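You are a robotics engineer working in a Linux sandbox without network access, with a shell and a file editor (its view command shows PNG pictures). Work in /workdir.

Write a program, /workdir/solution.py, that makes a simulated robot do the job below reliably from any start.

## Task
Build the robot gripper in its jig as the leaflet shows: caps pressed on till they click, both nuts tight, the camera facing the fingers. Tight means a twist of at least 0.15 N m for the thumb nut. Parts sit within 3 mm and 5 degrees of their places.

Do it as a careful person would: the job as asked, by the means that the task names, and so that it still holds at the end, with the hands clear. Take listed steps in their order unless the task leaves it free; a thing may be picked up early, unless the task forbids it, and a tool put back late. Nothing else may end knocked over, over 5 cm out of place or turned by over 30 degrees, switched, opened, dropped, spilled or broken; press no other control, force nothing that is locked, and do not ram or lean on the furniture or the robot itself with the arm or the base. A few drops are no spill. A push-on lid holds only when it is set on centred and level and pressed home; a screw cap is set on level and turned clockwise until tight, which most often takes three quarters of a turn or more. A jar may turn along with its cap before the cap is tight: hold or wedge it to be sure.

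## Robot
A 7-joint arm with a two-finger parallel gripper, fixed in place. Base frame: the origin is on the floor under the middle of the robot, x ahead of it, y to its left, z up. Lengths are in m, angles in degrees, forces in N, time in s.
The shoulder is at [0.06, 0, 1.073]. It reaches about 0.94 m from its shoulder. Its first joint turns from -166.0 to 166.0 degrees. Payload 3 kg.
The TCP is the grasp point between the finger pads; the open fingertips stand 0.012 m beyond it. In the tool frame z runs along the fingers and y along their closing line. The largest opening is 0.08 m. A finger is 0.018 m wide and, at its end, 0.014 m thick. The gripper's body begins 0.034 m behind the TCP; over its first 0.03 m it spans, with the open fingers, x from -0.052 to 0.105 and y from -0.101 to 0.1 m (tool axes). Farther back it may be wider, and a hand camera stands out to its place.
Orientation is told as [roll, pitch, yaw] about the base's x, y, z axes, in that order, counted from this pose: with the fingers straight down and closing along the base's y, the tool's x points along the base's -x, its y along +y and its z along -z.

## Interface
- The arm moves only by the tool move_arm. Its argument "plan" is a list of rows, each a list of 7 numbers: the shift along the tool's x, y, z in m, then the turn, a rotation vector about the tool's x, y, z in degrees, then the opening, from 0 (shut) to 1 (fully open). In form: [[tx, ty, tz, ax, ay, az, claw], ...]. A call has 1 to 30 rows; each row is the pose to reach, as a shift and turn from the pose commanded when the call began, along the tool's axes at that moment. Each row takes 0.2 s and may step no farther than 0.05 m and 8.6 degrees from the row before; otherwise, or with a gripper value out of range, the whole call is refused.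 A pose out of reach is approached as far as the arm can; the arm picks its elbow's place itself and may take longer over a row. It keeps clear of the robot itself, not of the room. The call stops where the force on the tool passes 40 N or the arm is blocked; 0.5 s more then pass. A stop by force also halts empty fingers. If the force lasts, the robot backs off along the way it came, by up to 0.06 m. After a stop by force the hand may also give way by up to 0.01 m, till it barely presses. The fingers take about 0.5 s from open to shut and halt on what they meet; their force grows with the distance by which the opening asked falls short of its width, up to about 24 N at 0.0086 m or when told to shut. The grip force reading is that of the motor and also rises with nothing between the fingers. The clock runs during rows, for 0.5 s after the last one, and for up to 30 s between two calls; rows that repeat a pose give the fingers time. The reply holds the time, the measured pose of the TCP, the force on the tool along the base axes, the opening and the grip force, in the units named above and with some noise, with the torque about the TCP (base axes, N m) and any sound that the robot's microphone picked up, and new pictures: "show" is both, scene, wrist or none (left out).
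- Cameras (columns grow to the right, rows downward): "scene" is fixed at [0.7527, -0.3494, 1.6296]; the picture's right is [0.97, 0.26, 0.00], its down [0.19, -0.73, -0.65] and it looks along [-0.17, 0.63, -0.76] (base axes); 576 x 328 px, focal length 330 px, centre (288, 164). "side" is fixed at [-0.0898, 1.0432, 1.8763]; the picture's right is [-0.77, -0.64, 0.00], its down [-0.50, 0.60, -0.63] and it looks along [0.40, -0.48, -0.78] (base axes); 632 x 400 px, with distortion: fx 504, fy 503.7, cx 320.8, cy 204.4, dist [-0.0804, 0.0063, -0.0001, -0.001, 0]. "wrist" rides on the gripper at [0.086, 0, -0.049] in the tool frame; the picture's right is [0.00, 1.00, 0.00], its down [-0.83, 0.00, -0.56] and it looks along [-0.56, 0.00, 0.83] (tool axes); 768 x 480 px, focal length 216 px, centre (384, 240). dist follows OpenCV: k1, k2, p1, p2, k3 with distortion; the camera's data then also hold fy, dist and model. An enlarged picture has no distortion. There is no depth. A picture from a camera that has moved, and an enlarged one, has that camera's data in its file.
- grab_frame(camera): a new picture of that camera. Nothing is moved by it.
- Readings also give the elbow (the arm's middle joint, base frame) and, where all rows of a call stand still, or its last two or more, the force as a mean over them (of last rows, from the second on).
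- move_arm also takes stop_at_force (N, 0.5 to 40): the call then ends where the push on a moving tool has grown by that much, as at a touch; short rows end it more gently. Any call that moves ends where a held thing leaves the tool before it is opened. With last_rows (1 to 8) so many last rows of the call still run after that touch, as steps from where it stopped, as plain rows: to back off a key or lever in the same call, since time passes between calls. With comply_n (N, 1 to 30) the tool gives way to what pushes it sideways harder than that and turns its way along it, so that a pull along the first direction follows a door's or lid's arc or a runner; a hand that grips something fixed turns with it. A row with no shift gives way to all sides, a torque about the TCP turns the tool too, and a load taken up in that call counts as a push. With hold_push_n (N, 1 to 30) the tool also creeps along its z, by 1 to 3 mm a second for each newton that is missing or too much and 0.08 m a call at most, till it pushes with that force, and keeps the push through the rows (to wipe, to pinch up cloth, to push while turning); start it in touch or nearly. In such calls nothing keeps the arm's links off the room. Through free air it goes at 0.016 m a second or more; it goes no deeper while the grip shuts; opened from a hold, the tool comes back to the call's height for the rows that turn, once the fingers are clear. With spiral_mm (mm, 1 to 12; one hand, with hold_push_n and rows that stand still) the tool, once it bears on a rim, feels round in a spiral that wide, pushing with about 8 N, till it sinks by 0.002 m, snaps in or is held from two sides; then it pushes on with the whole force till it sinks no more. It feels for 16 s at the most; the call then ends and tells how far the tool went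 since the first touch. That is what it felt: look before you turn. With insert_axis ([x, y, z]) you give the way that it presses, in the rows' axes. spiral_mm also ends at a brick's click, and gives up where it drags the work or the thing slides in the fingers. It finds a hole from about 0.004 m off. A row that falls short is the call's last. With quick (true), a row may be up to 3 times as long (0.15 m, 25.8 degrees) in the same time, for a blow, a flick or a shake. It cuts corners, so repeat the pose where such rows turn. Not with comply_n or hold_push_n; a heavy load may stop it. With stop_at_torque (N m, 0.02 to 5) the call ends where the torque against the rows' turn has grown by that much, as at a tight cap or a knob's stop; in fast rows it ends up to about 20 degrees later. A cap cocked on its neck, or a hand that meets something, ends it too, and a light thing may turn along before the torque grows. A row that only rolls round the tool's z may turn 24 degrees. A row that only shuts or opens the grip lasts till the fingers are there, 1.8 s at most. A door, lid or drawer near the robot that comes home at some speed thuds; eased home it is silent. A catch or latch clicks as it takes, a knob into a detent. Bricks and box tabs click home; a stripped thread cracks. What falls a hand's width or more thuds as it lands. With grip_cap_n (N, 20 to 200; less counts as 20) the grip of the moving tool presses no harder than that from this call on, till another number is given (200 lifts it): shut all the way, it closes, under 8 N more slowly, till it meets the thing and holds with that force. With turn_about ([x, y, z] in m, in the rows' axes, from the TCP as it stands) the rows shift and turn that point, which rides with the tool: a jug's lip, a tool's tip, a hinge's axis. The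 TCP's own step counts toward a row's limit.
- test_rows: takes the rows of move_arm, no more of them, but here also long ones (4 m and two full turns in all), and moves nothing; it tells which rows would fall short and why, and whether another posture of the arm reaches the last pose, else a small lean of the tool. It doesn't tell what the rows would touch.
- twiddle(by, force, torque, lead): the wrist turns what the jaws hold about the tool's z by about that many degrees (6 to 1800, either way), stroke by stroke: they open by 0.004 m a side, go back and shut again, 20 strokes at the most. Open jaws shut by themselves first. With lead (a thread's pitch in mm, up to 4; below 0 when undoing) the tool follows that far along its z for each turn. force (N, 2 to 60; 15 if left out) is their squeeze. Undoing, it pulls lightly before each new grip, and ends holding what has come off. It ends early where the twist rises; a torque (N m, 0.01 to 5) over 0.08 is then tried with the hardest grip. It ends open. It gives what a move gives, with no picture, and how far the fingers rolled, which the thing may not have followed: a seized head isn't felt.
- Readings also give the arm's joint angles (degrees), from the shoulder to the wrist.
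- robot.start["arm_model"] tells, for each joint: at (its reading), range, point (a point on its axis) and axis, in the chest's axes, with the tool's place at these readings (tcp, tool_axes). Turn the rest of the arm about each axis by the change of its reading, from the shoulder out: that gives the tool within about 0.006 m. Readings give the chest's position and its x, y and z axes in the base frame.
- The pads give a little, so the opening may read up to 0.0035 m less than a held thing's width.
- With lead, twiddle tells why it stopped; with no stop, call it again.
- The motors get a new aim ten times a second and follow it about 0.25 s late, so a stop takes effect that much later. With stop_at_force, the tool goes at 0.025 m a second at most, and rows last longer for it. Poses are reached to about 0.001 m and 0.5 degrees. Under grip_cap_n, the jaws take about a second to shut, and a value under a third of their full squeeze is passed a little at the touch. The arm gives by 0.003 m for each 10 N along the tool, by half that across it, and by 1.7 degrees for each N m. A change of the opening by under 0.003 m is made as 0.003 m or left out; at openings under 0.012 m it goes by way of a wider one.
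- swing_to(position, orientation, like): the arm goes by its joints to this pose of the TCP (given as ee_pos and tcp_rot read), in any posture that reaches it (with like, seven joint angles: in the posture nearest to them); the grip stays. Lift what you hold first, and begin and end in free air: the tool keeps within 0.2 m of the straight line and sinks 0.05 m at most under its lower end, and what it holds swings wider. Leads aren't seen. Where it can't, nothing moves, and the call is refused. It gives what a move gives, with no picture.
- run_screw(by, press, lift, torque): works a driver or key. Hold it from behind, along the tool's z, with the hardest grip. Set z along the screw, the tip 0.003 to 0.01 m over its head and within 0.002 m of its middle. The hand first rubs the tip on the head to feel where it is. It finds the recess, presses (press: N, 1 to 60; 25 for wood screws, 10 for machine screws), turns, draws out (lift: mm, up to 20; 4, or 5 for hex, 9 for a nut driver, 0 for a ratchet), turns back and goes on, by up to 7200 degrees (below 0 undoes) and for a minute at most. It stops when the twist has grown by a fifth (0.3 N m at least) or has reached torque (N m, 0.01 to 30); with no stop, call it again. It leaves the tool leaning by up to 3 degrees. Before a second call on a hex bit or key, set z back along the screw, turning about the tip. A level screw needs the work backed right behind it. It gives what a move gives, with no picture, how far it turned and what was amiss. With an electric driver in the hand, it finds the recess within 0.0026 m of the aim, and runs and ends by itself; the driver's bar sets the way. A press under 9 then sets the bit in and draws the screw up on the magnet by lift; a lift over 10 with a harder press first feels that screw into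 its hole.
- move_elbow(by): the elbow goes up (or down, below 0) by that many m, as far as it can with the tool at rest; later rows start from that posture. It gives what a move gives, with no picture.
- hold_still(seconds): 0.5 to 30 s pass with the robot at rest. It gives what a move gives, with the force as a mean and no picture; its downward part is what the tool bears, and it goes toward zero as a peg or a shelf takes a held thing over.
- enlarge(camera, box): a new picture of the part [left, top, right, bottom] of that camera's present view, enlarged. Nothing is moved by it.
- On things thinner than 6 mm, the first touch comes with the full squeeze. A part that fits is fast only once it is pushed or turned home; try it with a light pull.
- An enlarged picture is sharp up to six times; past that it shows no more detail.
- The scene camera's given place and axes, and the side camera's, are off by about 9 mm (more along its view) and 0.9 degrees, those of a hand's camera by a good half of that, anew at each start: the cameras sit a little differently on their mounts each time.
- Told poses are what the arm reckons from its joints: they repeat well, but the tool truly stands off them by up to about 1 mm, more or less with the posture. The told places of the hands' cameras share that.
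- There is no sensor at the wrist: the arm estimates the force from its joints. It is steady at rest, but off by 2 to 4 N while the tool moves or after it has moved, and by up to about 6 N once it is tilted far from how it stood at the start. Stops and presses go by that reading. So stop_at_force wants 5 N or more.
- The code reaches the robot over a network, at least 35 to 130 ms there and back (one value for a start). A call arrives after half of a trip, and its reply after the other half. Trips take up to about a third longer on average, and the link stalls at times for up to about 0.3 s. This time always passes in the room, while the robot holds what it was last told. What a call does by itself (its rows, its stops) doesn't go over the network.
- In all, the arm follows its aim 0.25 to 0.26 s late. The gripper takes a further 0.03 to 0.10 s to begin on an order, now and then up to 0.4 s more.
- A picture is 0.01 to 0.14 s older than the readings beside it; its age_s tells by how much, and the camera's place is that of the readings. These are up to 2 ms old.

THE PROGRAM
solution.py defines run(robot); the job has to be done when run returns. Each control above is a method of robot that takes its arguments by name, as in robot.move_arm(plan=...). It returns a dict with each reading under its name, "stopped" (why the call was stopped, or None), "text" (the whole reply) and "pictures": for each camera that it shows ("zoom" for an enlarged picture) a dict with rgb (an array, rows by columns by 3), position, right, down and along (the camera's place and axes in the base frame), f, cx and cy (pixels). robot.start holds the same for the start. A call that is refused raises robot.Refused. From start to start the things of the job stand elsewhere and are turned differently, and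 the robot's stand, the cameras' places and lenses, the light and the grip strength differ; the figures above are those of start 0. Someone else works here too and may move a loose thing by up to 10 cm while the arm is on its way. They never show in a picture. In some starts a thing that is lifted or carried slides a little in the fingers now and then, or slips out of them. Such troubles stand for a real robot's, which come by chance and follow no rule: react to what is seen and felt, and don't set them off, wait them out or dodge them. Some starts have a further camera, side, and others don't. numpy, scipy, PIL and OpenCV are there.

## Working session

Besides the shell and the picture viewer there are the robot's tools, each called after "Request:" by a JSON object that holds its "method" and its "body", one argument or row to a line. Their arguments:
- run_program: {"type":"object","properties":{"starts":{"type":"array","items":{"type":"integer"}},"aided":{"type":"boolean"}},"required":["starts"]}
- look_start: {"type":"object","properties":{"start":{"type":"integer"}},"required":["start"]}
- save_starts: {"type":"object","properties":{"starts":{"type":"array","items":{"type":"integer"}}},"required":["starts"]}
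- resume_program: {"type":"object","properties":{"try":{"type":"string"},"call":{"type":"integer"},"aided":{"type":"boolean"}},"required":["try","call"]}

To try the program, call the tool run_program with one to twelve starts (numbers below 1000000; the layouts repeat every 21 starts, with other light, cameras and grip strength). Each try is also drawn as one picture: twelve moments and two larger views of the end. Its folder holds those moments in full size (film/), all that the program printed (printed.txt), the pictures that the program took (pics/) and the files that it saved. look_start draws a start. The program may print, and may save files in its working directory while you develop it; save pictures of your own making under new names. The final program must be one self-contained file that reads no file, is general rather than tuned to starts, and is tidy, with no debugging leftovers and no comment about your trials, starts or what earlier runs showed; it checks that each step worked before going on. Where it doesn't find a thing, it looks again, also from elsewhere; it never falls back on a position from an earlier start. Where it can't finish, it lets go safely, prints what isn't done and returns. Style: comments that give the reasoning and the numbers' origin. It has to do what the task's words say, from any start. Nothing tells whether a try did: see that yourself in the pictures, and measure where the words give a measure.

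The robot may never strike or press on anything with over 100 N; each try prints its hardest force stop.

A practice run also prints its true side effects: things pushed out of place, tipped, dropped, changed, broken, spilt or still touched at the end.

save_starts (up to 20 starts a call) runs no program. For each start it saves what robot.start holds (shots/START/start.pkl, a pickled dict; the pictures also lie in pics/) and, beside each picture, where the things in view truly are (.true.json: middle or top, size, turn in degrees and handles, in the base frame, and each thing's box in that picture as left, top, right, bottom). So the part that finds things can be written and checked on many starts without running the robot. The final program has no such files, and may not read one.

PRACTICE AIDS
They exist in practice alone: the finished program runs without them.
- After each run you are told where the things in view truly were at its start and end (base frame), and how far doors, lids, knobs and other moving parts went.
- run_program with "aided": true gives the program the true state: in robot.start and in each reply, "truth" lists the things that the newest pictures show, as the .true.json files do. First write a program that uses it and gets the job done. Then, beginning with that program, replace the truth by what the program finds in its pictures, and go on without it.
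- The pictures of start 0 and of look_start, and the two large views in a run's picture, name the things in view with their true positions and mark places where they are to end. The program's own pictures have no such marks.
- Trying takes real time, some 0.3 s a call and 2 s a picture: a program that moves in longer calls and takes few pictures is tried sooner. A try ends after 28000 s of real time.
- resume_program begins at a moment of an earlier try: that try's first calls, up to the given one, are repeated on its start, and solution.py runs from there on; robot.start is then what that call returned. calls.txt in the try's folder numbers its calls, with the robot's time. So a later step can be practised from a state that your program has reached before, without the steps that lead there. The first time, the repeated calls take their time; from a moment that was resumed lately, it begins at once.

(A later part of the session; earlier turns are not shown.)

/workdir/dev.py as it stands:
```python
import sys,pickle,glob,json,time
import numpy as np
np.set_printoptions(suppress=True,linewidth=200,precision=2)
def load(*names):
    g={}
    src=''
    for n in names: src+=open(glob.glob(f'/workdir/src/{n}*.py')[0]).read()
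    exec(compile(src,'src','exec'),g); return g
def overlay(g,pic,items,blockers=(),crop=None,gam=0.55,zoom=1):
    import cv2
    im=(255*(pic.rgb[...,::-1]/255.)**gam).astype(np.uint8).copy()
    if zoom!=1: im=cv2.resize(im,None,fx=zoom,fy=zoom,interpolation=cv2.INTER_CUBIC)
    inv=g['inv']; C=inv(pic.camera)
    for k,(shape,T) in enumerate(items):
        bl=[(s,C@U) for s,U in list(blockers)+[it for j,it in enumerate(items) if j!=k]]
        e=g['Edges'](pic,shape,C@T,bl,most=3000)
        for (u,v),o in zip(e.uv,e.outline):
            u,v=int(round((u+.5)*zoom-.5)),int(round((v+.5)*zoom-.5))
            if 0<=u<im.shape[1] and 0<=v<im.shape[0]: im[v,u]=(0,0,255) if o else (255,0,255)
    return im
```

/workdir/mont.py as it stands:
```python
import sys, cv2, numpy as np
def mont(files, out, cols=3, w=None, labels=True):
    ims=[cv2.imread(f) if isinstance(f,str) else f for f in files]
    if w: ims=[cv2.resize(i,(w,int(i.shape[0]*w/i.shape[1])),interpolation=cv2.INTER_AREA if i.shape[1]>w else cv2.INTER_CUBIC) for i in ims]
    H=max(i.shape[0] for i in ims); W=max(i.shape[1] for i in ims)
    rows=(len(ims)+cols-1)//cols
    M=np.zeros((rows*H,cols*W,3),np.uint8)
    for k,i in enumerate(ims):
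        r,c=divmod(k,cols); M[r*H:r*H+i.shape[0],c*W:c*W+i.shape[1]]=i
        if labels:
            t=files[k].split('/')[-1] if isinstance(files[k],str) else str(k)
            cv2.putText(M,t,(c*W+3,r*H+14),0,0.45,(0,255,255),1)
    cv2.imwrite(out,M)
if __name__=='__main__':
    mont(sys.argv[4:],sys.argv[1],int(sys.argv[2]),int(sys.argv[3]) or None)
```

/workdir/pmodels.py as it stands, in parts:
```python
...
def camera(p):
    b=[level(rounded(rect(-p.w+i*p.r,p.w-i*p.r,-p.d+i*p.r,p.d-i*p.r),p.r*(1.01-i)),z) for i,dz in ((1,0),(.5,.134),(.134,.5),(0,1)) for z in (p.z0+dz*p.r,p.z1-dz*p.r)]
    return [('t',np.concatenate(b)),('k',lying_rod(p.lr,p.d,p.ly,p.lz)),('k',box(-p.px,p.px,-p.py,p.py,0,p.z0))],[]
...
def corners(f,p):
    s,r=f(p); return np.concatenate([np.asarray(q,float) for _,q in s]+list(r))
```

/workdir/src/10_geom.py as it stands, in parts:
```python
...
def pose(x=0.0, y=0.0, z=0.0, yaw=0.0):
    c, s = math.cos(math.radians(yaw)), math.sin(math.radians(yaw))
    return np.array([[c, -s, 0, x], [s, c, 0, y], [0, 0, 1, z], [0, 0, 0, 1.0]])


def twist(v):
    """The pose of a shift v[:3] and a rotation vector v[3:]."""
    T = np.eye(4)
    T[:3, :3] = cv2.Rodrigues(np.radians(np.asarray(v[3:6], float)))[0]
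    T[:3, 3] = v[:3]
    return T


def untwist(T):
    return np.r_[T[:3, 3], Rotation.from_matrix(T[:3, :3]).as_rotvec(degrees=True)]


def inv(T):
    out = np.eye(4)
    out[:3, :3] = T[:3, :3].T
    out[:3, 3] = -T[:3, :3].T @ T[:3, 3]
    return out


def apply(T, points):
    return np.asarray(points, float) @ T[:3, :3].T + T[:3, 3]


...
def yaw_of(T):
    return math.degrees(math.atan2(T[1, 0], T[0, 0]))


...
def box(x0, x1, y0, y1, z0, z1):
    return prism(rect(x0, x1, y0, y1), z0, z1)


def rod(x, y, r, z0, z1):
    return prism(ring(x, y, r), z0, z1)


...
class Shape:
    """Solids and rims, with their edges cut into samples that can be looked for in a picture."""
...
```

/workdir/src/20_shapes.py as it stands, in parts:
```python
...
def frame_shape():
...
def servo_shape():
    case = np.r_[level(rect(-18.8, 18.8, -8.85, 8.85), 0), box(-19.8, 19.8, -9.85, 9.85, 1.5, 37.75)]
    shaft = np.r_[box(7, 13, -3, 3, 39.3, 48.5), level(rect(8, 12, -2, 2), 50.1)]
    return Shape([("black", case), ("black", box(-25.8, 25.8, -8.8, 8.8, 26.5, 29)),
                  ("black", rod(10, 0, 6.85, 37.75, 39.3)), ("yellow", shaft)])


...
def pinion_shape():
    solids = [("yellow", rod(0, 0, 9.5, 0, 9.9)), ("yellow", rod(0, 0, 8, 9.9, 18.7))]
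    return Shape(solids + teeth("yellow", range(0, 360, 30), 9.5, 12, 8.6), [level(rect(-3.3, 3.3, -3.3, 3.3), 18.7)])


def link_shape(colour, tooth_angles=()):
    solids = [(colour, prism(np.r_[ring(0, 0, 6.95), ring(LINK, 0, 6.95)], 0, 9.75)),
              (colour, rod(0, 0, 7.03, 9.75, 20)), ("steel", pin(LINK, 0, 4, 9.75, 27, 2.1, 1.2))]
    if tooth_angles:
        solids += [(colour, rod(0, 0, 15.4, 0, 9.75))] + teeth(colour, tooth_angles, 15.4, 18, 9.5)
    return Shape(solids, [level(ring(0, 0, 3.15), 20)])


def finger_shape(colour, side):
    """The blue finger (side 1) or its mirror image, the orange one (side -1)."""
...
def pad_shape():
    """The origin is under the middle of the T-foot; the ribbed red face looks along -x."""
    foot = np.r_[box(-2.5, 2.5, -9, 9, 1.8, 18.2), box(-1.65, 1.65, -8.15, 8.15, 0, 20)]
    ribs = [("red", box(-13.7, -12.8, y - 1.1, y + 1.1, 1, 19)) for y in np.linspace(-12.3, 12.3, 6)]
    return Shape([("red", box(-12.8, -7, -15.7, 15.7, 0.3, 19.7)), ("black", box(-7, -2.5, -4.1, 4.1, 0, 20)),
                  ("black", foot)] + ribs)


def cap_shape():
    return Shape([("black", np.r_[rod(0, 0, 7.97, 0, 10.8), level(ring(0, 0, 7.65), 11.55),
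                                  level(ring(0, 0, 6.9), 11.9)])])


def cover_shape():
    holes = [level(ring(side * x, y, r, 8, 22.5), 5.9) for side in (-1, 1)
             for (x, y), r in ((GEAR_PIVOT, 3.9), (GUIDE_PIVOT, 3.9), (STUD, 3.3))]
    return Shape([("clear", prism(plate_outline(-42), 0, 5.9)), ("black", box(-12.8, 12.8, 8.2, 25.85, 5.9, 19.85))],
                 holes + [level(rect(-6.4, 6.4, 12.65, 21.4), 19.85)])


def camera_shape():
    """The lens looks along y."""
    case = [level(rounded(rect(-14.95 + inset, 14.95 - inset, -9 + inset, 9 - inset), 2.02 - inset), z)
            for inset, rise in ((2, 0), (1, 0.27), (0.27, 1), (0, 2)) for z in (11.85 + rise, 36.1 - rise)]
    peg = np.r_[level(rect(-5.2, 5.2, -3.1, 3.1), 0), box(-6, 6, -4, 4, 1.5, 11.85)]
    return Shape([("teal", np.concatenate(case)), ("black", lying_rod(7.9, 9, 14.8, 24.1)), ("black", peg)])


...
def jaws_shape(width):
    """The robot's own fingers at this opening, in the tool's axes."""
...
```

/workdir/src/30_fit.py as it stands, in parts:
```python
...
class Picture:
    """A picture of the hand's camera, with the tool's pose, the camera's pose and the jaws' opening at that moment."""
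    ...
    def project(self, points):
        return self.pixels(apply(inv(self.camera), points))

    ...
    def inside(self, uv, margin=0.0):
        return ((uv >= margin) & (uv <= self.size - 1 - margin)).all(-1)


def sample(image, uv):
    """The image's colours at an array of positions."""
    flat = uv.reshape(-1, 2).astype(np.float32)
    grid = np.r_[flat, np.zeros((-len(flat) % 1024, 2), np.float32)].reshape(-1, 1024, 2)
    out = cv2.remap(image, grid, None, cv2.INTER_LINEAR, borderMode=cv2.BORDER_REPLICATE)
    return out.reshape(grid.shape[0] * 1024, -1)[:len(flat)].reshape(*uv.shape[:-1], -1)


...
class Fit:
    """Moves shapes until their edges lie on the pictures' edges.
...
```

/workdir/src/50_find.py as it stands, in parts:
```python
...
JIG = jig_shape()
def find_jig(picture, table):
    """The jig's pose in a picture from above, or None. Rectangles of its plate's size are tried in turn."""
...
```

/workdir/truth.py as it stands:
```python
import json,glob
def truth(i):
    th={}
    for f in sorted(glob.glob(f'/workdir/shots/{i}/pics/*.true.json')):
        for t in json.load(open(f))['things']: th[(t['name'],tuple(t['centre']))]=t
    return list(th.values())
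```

View /workdir/v/a.png

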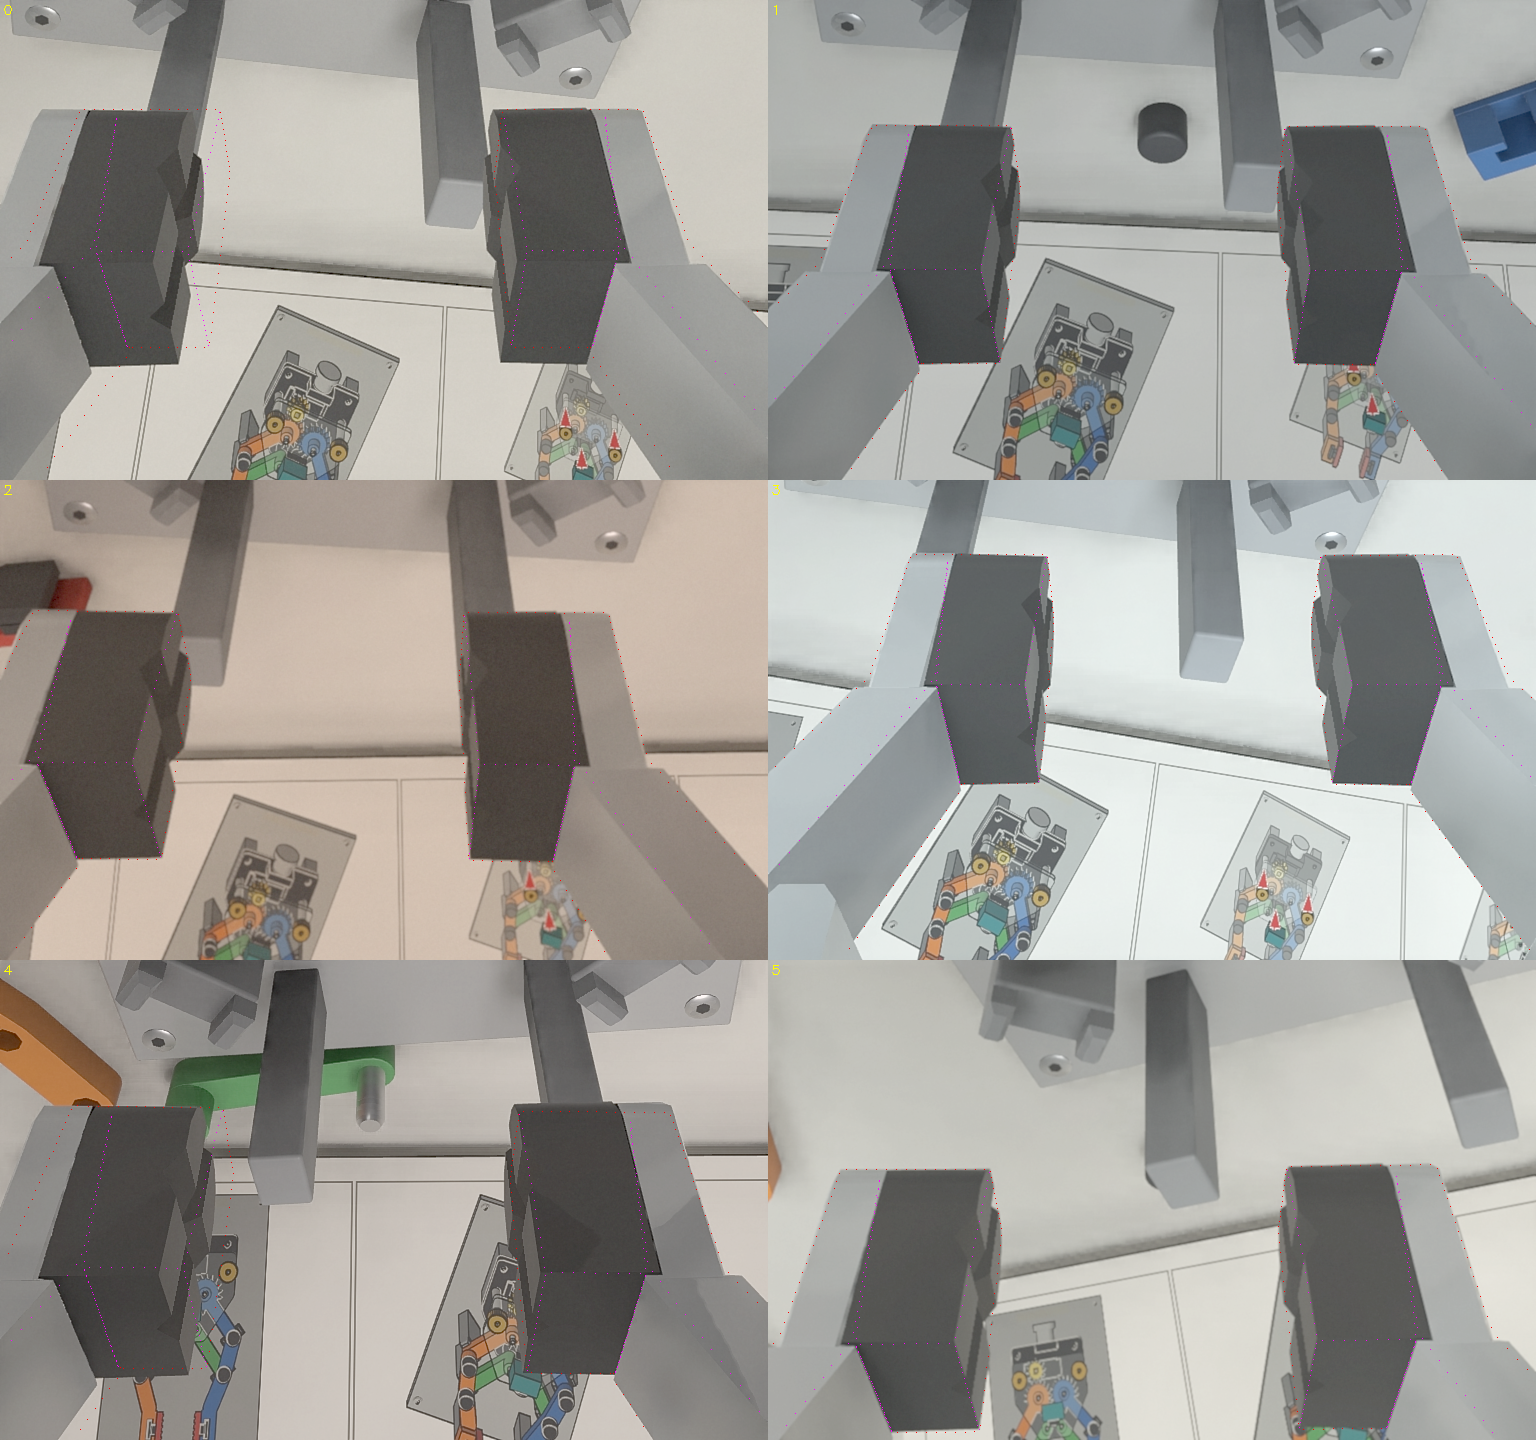

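```bash
cd /workdir; cat >> src/50_find.py <<'EOF'
def find_jaws(picture, mount):
    """A first correction of the camera's mount, which may be a centimetre off, from a picture of the fingers."""
    sights = [(picture, jaws_shape(round(picture.width, 1)), lambda x: inv(mount @ twist(x)), ())]
    starts = [(x, y, z, 0, 0, 0) for x in range(-12, 13, 4) for y in range(-12, 13, 4) for z in (-6, 0, 6)]
    fits = [Fit(sights, [20, 20, 20, 0, 0, 0.5], (3, 1.5, 0.7), start) for start in starts]
    return mount @ twist(max(fits, key=lambda fit: fit.count).x)


def calibrate(mount, jig, views, close):
    """The camera's mount and the jig's pose that agree with views of the jig and a close one of the fingers."""
    def seen(k):                             # each view also gets an error of the arm's own, x[10 + 6 k:]
        back = inv(views[k].tool) @ jig
        return lambda x: inv(twist(x[10 + 6 * k:16 + 6 * k]) @ mount @ twist(x[:6])) @ back @ pose(*x[6:10])

    sights = [(view, JIG, seen(k), [(jaws_shape(round(view.width)), inv(mount))]) for k, view in enumerate(views)]
    sights.append((close, jaws_shape(round(close.width, 1)), lambda x: inv(mount @ twist(x[:6])), ()))
    spread = [2, 2, 2, 0.7, 0.7, 0.7, 5, 5, 8, 1] + [0.3, 0.3, 0.3, 0.06, 0.06, 0.06] * len(views)
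    fit = Fit(sights, spread, (5, 4, 3, 2, 1.2, 0.7, 0.45, 0.45))
    return mount @ twist(fit.x[:6]), jig @ pose(*fit.x[6:10]), fit.support


EOF
cat > t5.py <<'EOF'
from dev import *
g=load('00','10','20','30','40','50'); globals().update(g)
cal={}
for run in sorted(glob.glob('runs/0*/data.pkl')):
    D=pickle.load(open(run,'rb')); M0=M=D['mount']
    P=lambda n:[Picture(d,T,M,w) for d,T,w in D[n]]
    t=time.time(); M=find_jaws(P('jaws')[0],M); t1=time.time()-t
    J=find_jig(P('lookout')[0],735); J=pose(*J[:3,3],yaw_of(J)); J0=J; M1=M
    M,J,s=calibrate(M,J,P('cal'),P('jaws')[0])
    print(run,untwist(inv(M0)@M),untwist(inv(M1)@M),'sup %.2f'%s,J0[:3,3],J[:3,3],'%.2f'%yaw_of(J),'t %.1f %.1f'%(t1,time.time()-t))
    cal[run]=(M,J)
pickle.dump(cal,open('cal.pkl','wb'))
EOF
python t5.py
```

```text
runs/008_start0/data.pkl [-3.49  2.19  0.91 -0.38  0.35 -0.11] [-0.78 -0.61  0.09 -0.38  0.36 -0.13] sup 0.82 [547.11 347.33 735.56] [547.53 349.57 734.67] -45.05 t 1.0 2.6
runs/009_start10/data.pkl [ 3.52  2.69  6.19 -0.07  0.55  0.  ] [-0.95 -0.17 -0.06 -0.07  0.55 -0.15] sup 0.87 [443.2  454.38 736.04] [441.74 456.21 734.83] -45.14 t 1.3 2.8
runs/009_start12/data.pkl [ 1.09 -0.73  0.09  0.07 -0.23 -0.06] [ 0.42  0.04 -0.15  0.07 -0.23  0.04] sup 0.84 [512.75 456.62 735.3 ] [512.41 456.09 734.9 ] -45.05 t 1.3 2.8
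runs/009_start3/data.pkl [ 7.32 -0.4   3.52 -0.03 -0.35 -0.09] [ 0.55 -0.1   0.03 -0.03 -0.35  0.03] sup 0.78 [476.1  420.48 735.22] [477.65 420.02 734.82] -45.03 t 1.3 2.8
runs/009_start4/data.pkl [-2.99  4.21 -2.34  0.15 -0.13 -0.04] [ 0.29  0.17 -0.25  0.15 -0.13  0.09] sup 0.84 [406.26 421.27 735.94] [406.33 420.78 735.12] -45.03 t 1.5 3.2
runs/009_start8/data.pkl [ 2.55  0.86 10.9  -0.12  0.26  0.2 ] [-0.49 -0.32 -0.18 -0.12  0.26 -0.1 ] sup 0.85 [584.97 -88.96 735.1 ] [585.3  -89.5  734.91] -90.01 t 1.2 2.6
runs/009_start9/data.pkl [ 1.99 -6.63  6.53  0.11 -0.04  0.57] [ 0.14  0.03 -0.25  0.11 -0.04  0.11] sup 0.82 [513.83 173.1  735.39] [512.6  172.75 734.94] -45.12 t 1.1 2.6
```

```bash
cd /workdir; sed -i 's/for z in (-6, 0, 6)\]/for z in range(-12, 13, 6)]/' src/50_find.py; cat > t6.py <<'EOF'
from dev import *
from mont import mont
g=load('00','10','20','30','40','50'); globals().update(g)
cal=pickle.load(open('cal.pkl','rb')); ims=[]
for run,(M,J) in list(cal.items())[1:]:
    D=pickle.load(open(run,'rb'))
    P=lambda n:[Picture(d,T,M,w) for d,T,w in D[n]]
    gx,gy=np.meshgrid(np.arange(-650,650,1.33),np.arange(400,-230,-1.33))
    W=apply(J,np.c_[gx.ravel(),gy.ravel(),0*gx.ravel()])
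    out=np.zeros((len(W),3),np.uint8); best=np.full(len(W),1e9)
    for p in P('lookout')+P('scan'):
        uv=p.project(W); ok=p.inside(uv); c=np.linalg.norm((uv-p.size/2)/p.size,axis=1)+(5 if p.f<250 else 0)
        m=ok&(c<best); out[m]=sample(p.rgb,uv)[m]; best[m]=c[m]
    im=out.reshape(*gx.shape,3)[...,::-1].copy()
    for x in range(-600,601,100): cv2.line(im,(int((x+650)/1.33),0),(int((x+650)/1.33),500),(0,0,255) if x==0 else (160,160,0),1)
    for y in range(-200,401,50): cv2.line(im,(0,int((400-y)/1.33)),(1000,int((400-y)/1.33)),(0,0,255) if y==0 else (160,160,0),1)
    ims.append(im)
mont(ims,'v/a.png',2)
EOF
python t6.py
```

```text
(no output)
```

View /workdir/v/a.png

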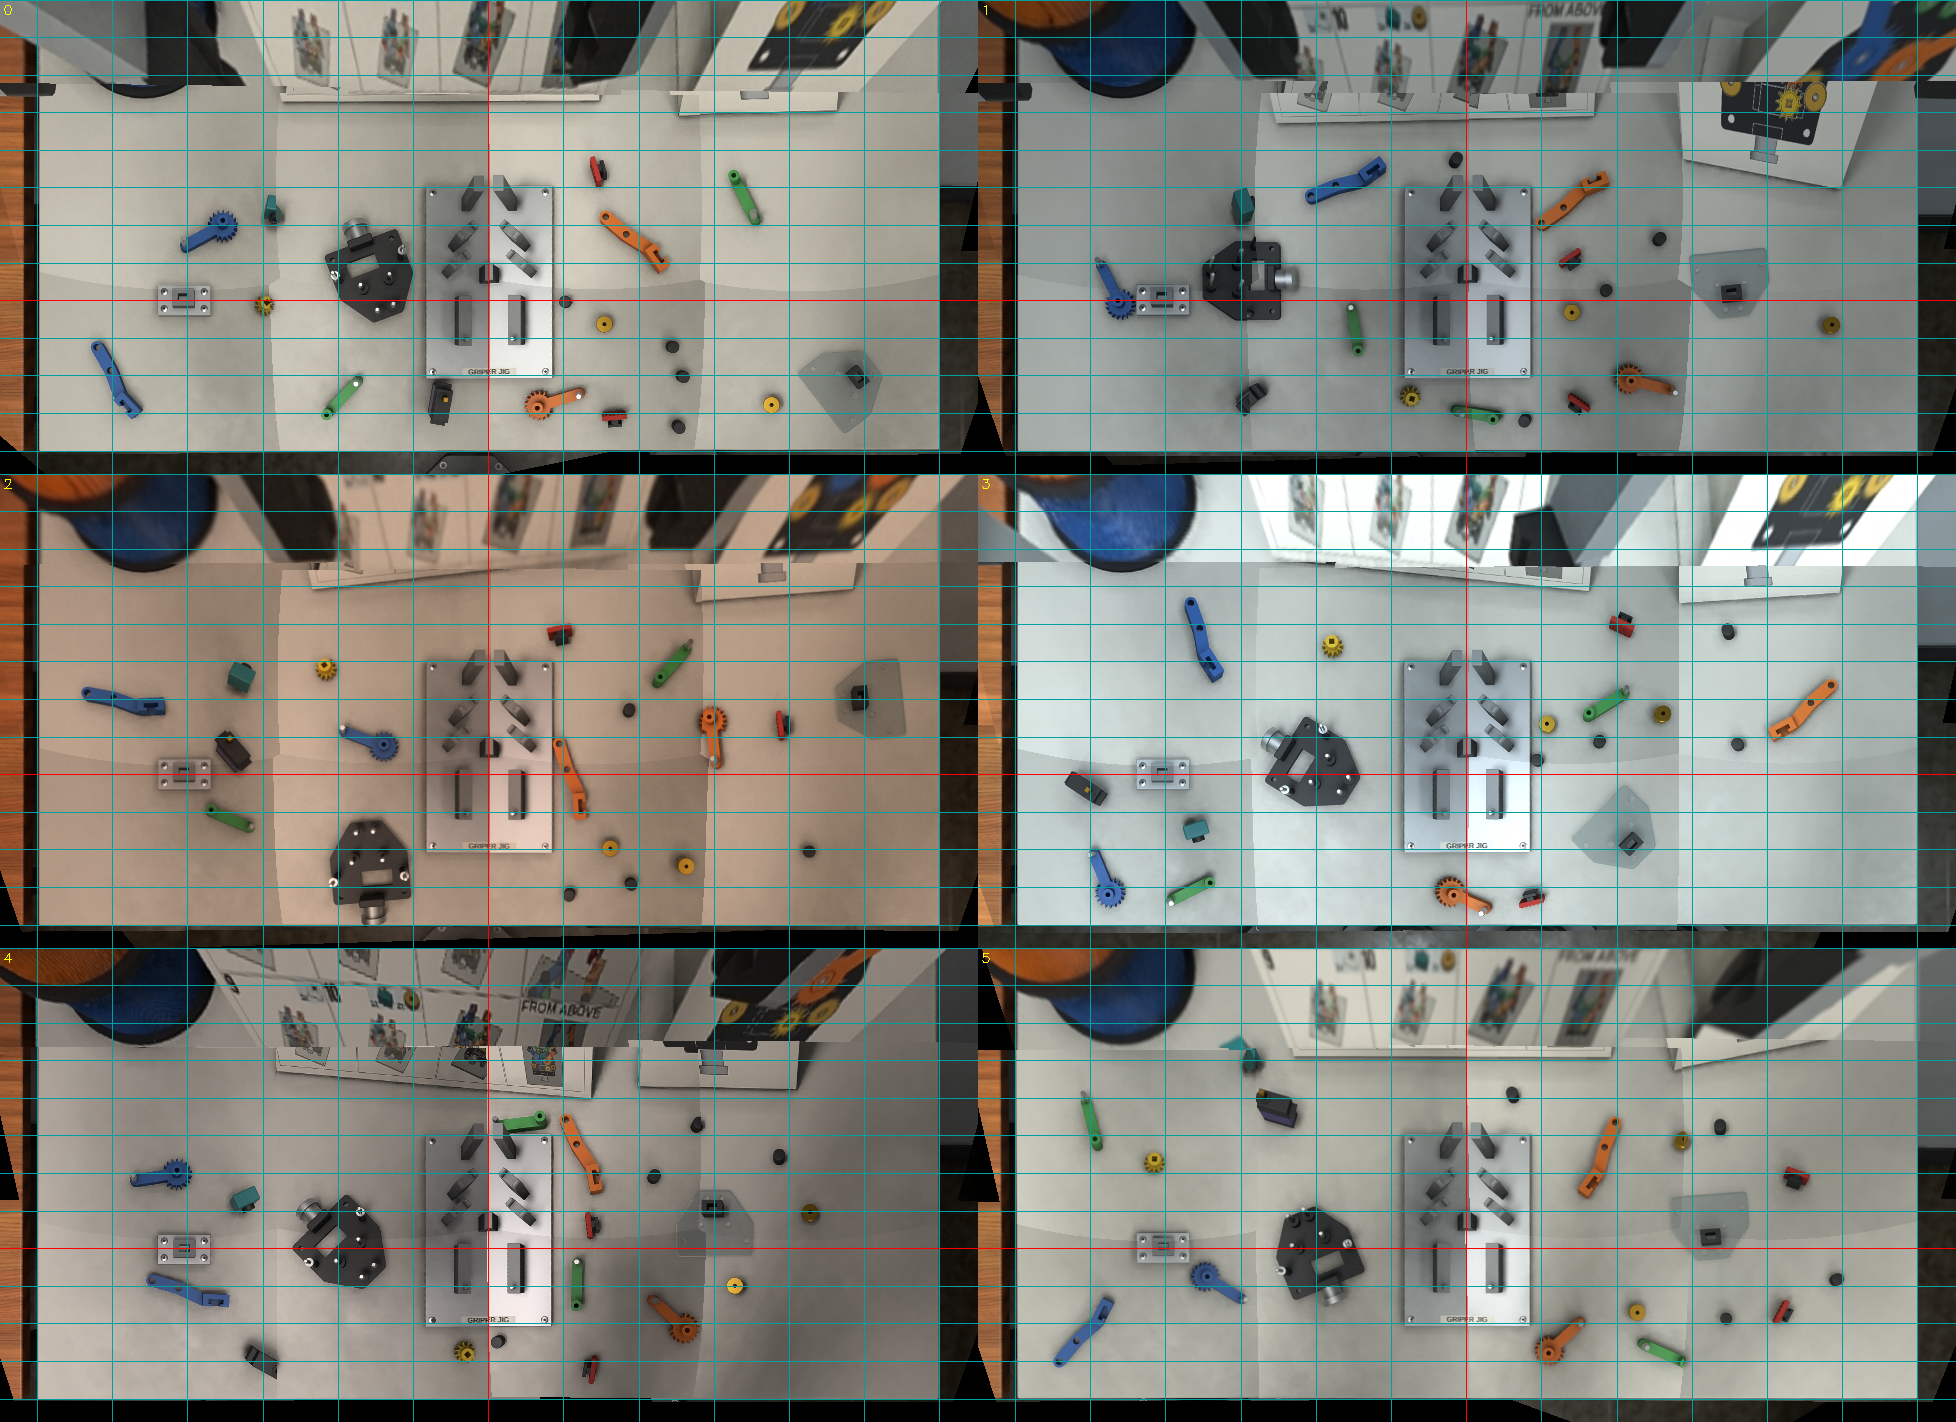

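```bash
cd /workdir; cat > t6.py <<'EOF'
from dev import *
from mont import mont
g=load('00','10','20','30','40','50'); globals().update(g)
cal=pickle.load(open('cal.pkl','rb')); ims=[]
def board(w,h=297,lean=25):
    return Shape([('white',apply(twist([0,0,0,-lean,0,0]),box(-w/2,w/2,0,2,0,h)))])
guess={'10':((-63,266,0),(360,248,2)),'12':((-43,240,1.5),(393,168,-11)),'3':((-25,262,4),(381,237,4)),'4':((-47,262,-5),(390,234,4)),'8':((-73,218,-5),(305,213,-1)),'9':((-18,255,0),(380,260,12))}
for run,(M,J) in list(cal.items())[1:]:
    D=pickle.load(open(run,'rb'))
    P=lambda n:[Picture(d,T,M,w) for d,T,w in D[n]]
    gs=guess[run.split('start')[1].split('/')[0]]
    items=[(board(w),J@pose(x,y,0,a)) for w,(x,y,a) in zip((420,210),gs)]
    ims+=[overlay(g,p,items,gam=0.8) for p in P('boards')[:1]]
mont(ims,'v/a.png',2)
EOF
python t6.py
```

```text
(no output)
```

View /workdir/v/a.png

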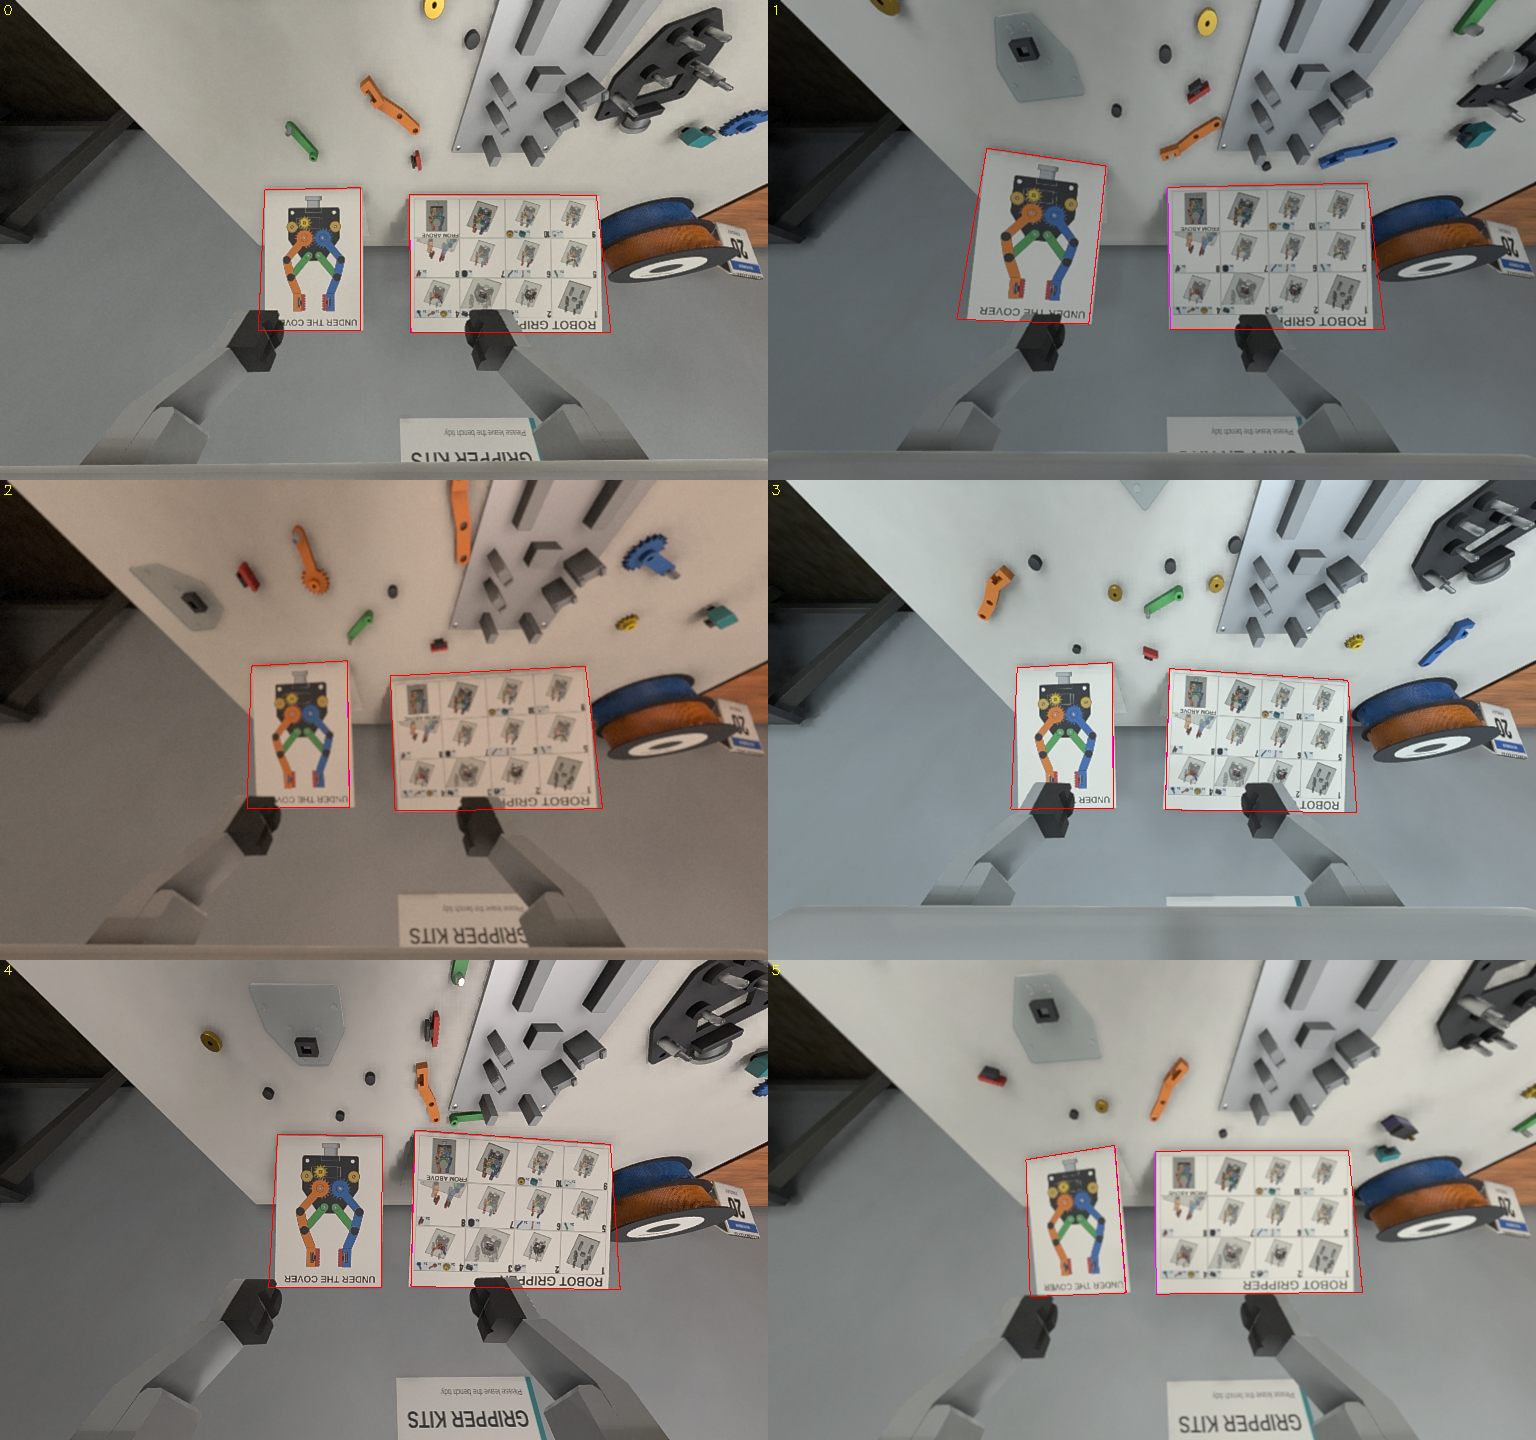

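```bash
cd /workdir; cat > t7.py <<'EOF'
from dev import *
from mont import mont
from truth import truth
g=load('00','10','20','30','40','50'); globals().update(g)
cal=pickle.load(open('cal.pkl','rb')); ims=[]
def board(w,h=297):
    return Shape([('white',box(-w/2,w/2,0,2,0,h))])
B=[board(420),board(210)]
guess={'10':((-63,266,0),(360,248,2)),'12':((-43,240,1.5),(393,168,-11)),'3':((-25,262,4),(381,237,4)),'4':((-47,262,-5),(390,234,4)),'8':((-73,218,-5),(305,213,-1)),'9':((-18,255,0),(380,260,12))}
SP=Shape([('black',rod(0,0,100,136,140))])
for run,(M,J) in list(cal.items())[1:]:
    D=pickle.load(open(run,'rb'))
    P=lambda n:[Picture(d,T,M,w) for d,T,w in D[n]]
    gs=guess[run.split('start')[1].split('/')[0]]
    for b,(x,y,a) in zip(B,gs):
        f=Fit([(p,b,lambda v,C=inv(p.camera):C@J@pose(x,y,0,a)@pose(*v[:4])@twist([0,0,0,-28+v[4],0,0]),[(jaws_shape(80),inv(M))]) for p in P('boards')],[10,10,3,3,5],(10,6,4,3))
        print(run,f.x+[x,y,0,a,-28],'%.2f'%f.support)
    f=Fit([(p,SP,lambda v,C=inv(p.camera):C@J@pose(-460,370)@pose(*v),[(jaws_shape(80),inv(M))]) for p in P('boards')+P('lookout')],[10,10,10],(15,10,6,4,3))
    print('   spool',f.x,f.support)
# colours
SH={'gripper frame':[frame_shape()],'servo':[servo_shape()],'pinion':[pinion_shape()],'gear link':[link_shape('blue',range(40,321,20)),link_shape('orange',range(50,311,20))],'guide link':[link_shape('green')]*2,
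'finger':[finger_shape('blue',1),finger_shape('orange',-1)],'finger pad':[pad_shape()]*2,'cover':[cover_shape()],'wrist camera':[camera_shape()],'pin cap':[cap_shape()]*4}
def true_items(i):
    out=[];seen={}
    order=json.load(open(f'shots/{i}/pics/000_scene.true.json'))['things']
    for t in truth(i):
        c=1000*np.array(t['centre']); out.append((t['name'],c,t['yaw']))
    return out
stats={}
for run,(M,J) in cal.items():
    D=pickle.load(open(run,'rb')); i=int(run.split('start')[1].split('/')[0])
    pics=[Picture(d,T,M,w) for d,T,w in D['scan']]
    for p in pics:
        rgb=cv2.GaussianBlur(p.rgb.astype(np.float32),(0,0),1)
        small=cv2.resize(p.rgb,(96,60),interpolation=cv2.INTER_AREA).reshape(-1,3).astype(float)
        white=np.median(small[small.sum(1)>np.percentile(small.sum(1),50)],0)
        for name,c,yaw in true_items(i):
            k=0
            if name in('gear link','finger'):
                q=p.project(c[None])[0]
                if not p.inside(q,30): continue
                patch=rgb[int(q[1])-15:int(q[1])+15,int(q[0])-15:int(q[0])+15].reshape(-1,3).mean(0)/white; k=int(patch[0]>patch[2])
            sh=SH[name][k]; mid=(sh.corners.min(0)+sh.corners.max(0))/2
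            T=pose(*c[:2],J[2,3],yaw)@pose(-mid[0],-mid[1])
            lab=np.zeros(p.rgb.shape[:2],np.uint8); names=sorted(set(sh.colours))
            order=np.argsort([-np.linalg.norm(apply(T,s.mean(0))-p.camera[:3,3]) for s in sh.solids])
            for j in order:
                cv2.fillConvexPoly(lab,cv2.convexHull(p.project(apply(T,sh.solids[j])).round().astype(np.int32)),1+names.index(sh.colours[j]))
            for j,n in enumerate(names):
                m=cv2.erode((lab==j+1).astype(np.uint8),np.ones((5,5)))>0
                if m.sum()>40: stats.setdefault((n,name),[]).append(np.r_[i,np.median(rgb[m]/white,0),np.percentile((rgb[m]/white).max(1),[10,90])])
import colorsys
for k,v in sorted(stats.items()):
    v=np.array(v); hsv=np.array([colorsys.rgb_to_hsv(*x) for x in v[:,1:4]])*[360,1,1]
    print(k,len(v),'h',np.percentile(hsv[:,0],[3,50,97]).round(),'s',np.percentile(hsv[:,1],[3,50,97]),'v',np.percentile(hsv[:,2],[3,50,97]),'v10/90',np.median(v[:,4:],0))
EOF
python t7.py
```

```text
runs/009_start10/data.pkl [-63.69 262.09   6.75   0.09 -29.94] 0.81
runs/009_start10/data.pkl [355.69 245.84   6.91   1.44 -29.83] 1.00
   spool [ 4.43 -0.96 -7.51] 0.9195837275307474
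runs/009_start12/data.pkl [-42.46 238.22   5.94   1.16 -28.65] 0.89
runs/009_start12/data.pkl [390.1  164.55   7.47 -10.45 -29.46] 0.99
   spool [ 5.03 -0.63 -8.34] 0.9423791821561338
runs/009_start3/data.pkl [-24.52 268.09   5.52   6.36 -28.42] 0.86
runs/009_start3/data.pkl [376.16 237.44   8.71   4.07 -30.15] 0.78
   spool [  2.25   1.05 -10.06] 0.8542435424354243
runs/009_start4/data.pkl [-47.43 262.29   6.03  -5.83 -29.99] 0.90
runs/009_start4/data.pkl [388.84 231.4    5.99   4.01 -29.95] 0.94
   spool [ 3.36 -0.29 -9.09] 0.6570048309178744
runs/009_start8/data.pkl [-73.03 216.18   7.31  -4.87 -30.05] 0.91
runs/009_start8/data.pkl [303.02 212.72   5.45  -1.22 -29.91] 0.89
   spool [ 3.21 -0.13 -7.1 ] 0.8028933092224232
runs/009_start9/data.pkl [-19.98 253.14   4.94  -0.13 -28.  ] 0.86
runs/009_start9/data.pkl [375.   257.01   8.26  11.03 -29.95] 0.86
   spool [ 4.02 -0.31 -8.1 ] 0.8903846153846153
('black', 'cover') 17 h [211. 224. 265.] s [0.04 0.08 0.1 ] v [0.18 0.32 0.42] v10/90 [0.17 0.38]
('black', 'finger pad') 22 h [135. 229. 350.] s [0.02 0.05 0.11] v [0.18 0.24 0.33] v10/90 [0.16 0.29]
('black', 'gripper frame') 26 h [220. 226. 252.] s [0.04 0.07 0.1 ] v [0.27 0.32 0.39] v10/90 [0.24 0.43]
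('black', 'pin cap') 41 h [219. 225. 261.] s [0.03 0.07 0.1 ] v [0.21 0.29 0.43] v10/90 [0.18 0.34]
('black', 'servo') 15 h [221. 233. 270.] s [0.05 0.09 0.23] v [0.24 0.32 0.42] v10/90 [0.24 0.39]
('black', 'wrist camera') 14 h [204. 221. 264.] s [0.05 0.14 0.19] v [0.22 0.26 0.31] v10/90 [0.18 0.38]
('blue', 'finger') 7 h [218. 219. 221.] s [0.56 0.64 0.67] v [0.7  0.83 0.9 ] v10/90 [0.44 0.92]
('blue', 'gear link') 9 h [219. 219. 221.] s [0.54 0.6  0.64] v [0.71 0.76 0.9 ] v10/90 [0.48 0.86]
('clear', 'cover') 22 h [178. 195. 202.] s [0.04 0.06 0.07] v [0.55 0.72 0.97] v10/90 [0.67 0.75]
('green', 'guide link') 27 h [124. 128. 130.] s [0.4  0.45 0.49] v [0.43 0.7  0.82] v10/90 [0.43 0.76]
('orange', 'finger') 9 h [21. 22. 24.] s [0.68 0.71 0.75] v [0.8  1.03 1.14] v10/90 [0.56 1.09]
('orange', 'gear link') 11 h [19. 21. 23.] s [0.6  0.66 0.77] v [0.67 0.88 1.19] v10/90 [0.58 0.97]
('red', 'finger pad') 25 h [2. 3. 4.] s [0.66 0.7  0.74] v [0.4  0.79 0.91] v10/90 [0.41 0.87]
('steel', 'gear link') 20 h [  8. 224. 336.] s [0.02 0.06 0.21] v [0.48 0.71 1.21] v10/90 [0.58 1.13]
('steel', 'gripper frame') 25 h [146. 217. 226.] s [0.02 0.04 0.06] v [0.26 0.59 0.73] v10/90 [0.23 1.07]
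('steel', 'guide link') 22 h [ 64. 183. 225.] s [0.01 0.04 0.07] v [0.46 0.67 1.42] v10/90 [0.54 0.9 ]
('teal', 'wrist camera') 16 h [185. 187. 188.] s [0.45 0.56 0.63] v [0.48 0.65 0.77] v10/90 [0.42 0.71]
('yellow', 'pinion') 14 h [44. 45. 46.] s [0.65 0.7  0.77] v [0.6  0.73 0.81] v10/90 [0.41 1.09]
('yellow', 'servo') 14 h [40. 41. 43.] s [0.6  0.72 0.78] v [0.26 0.51 0.69] v10/90 [0.19 0.86]
```

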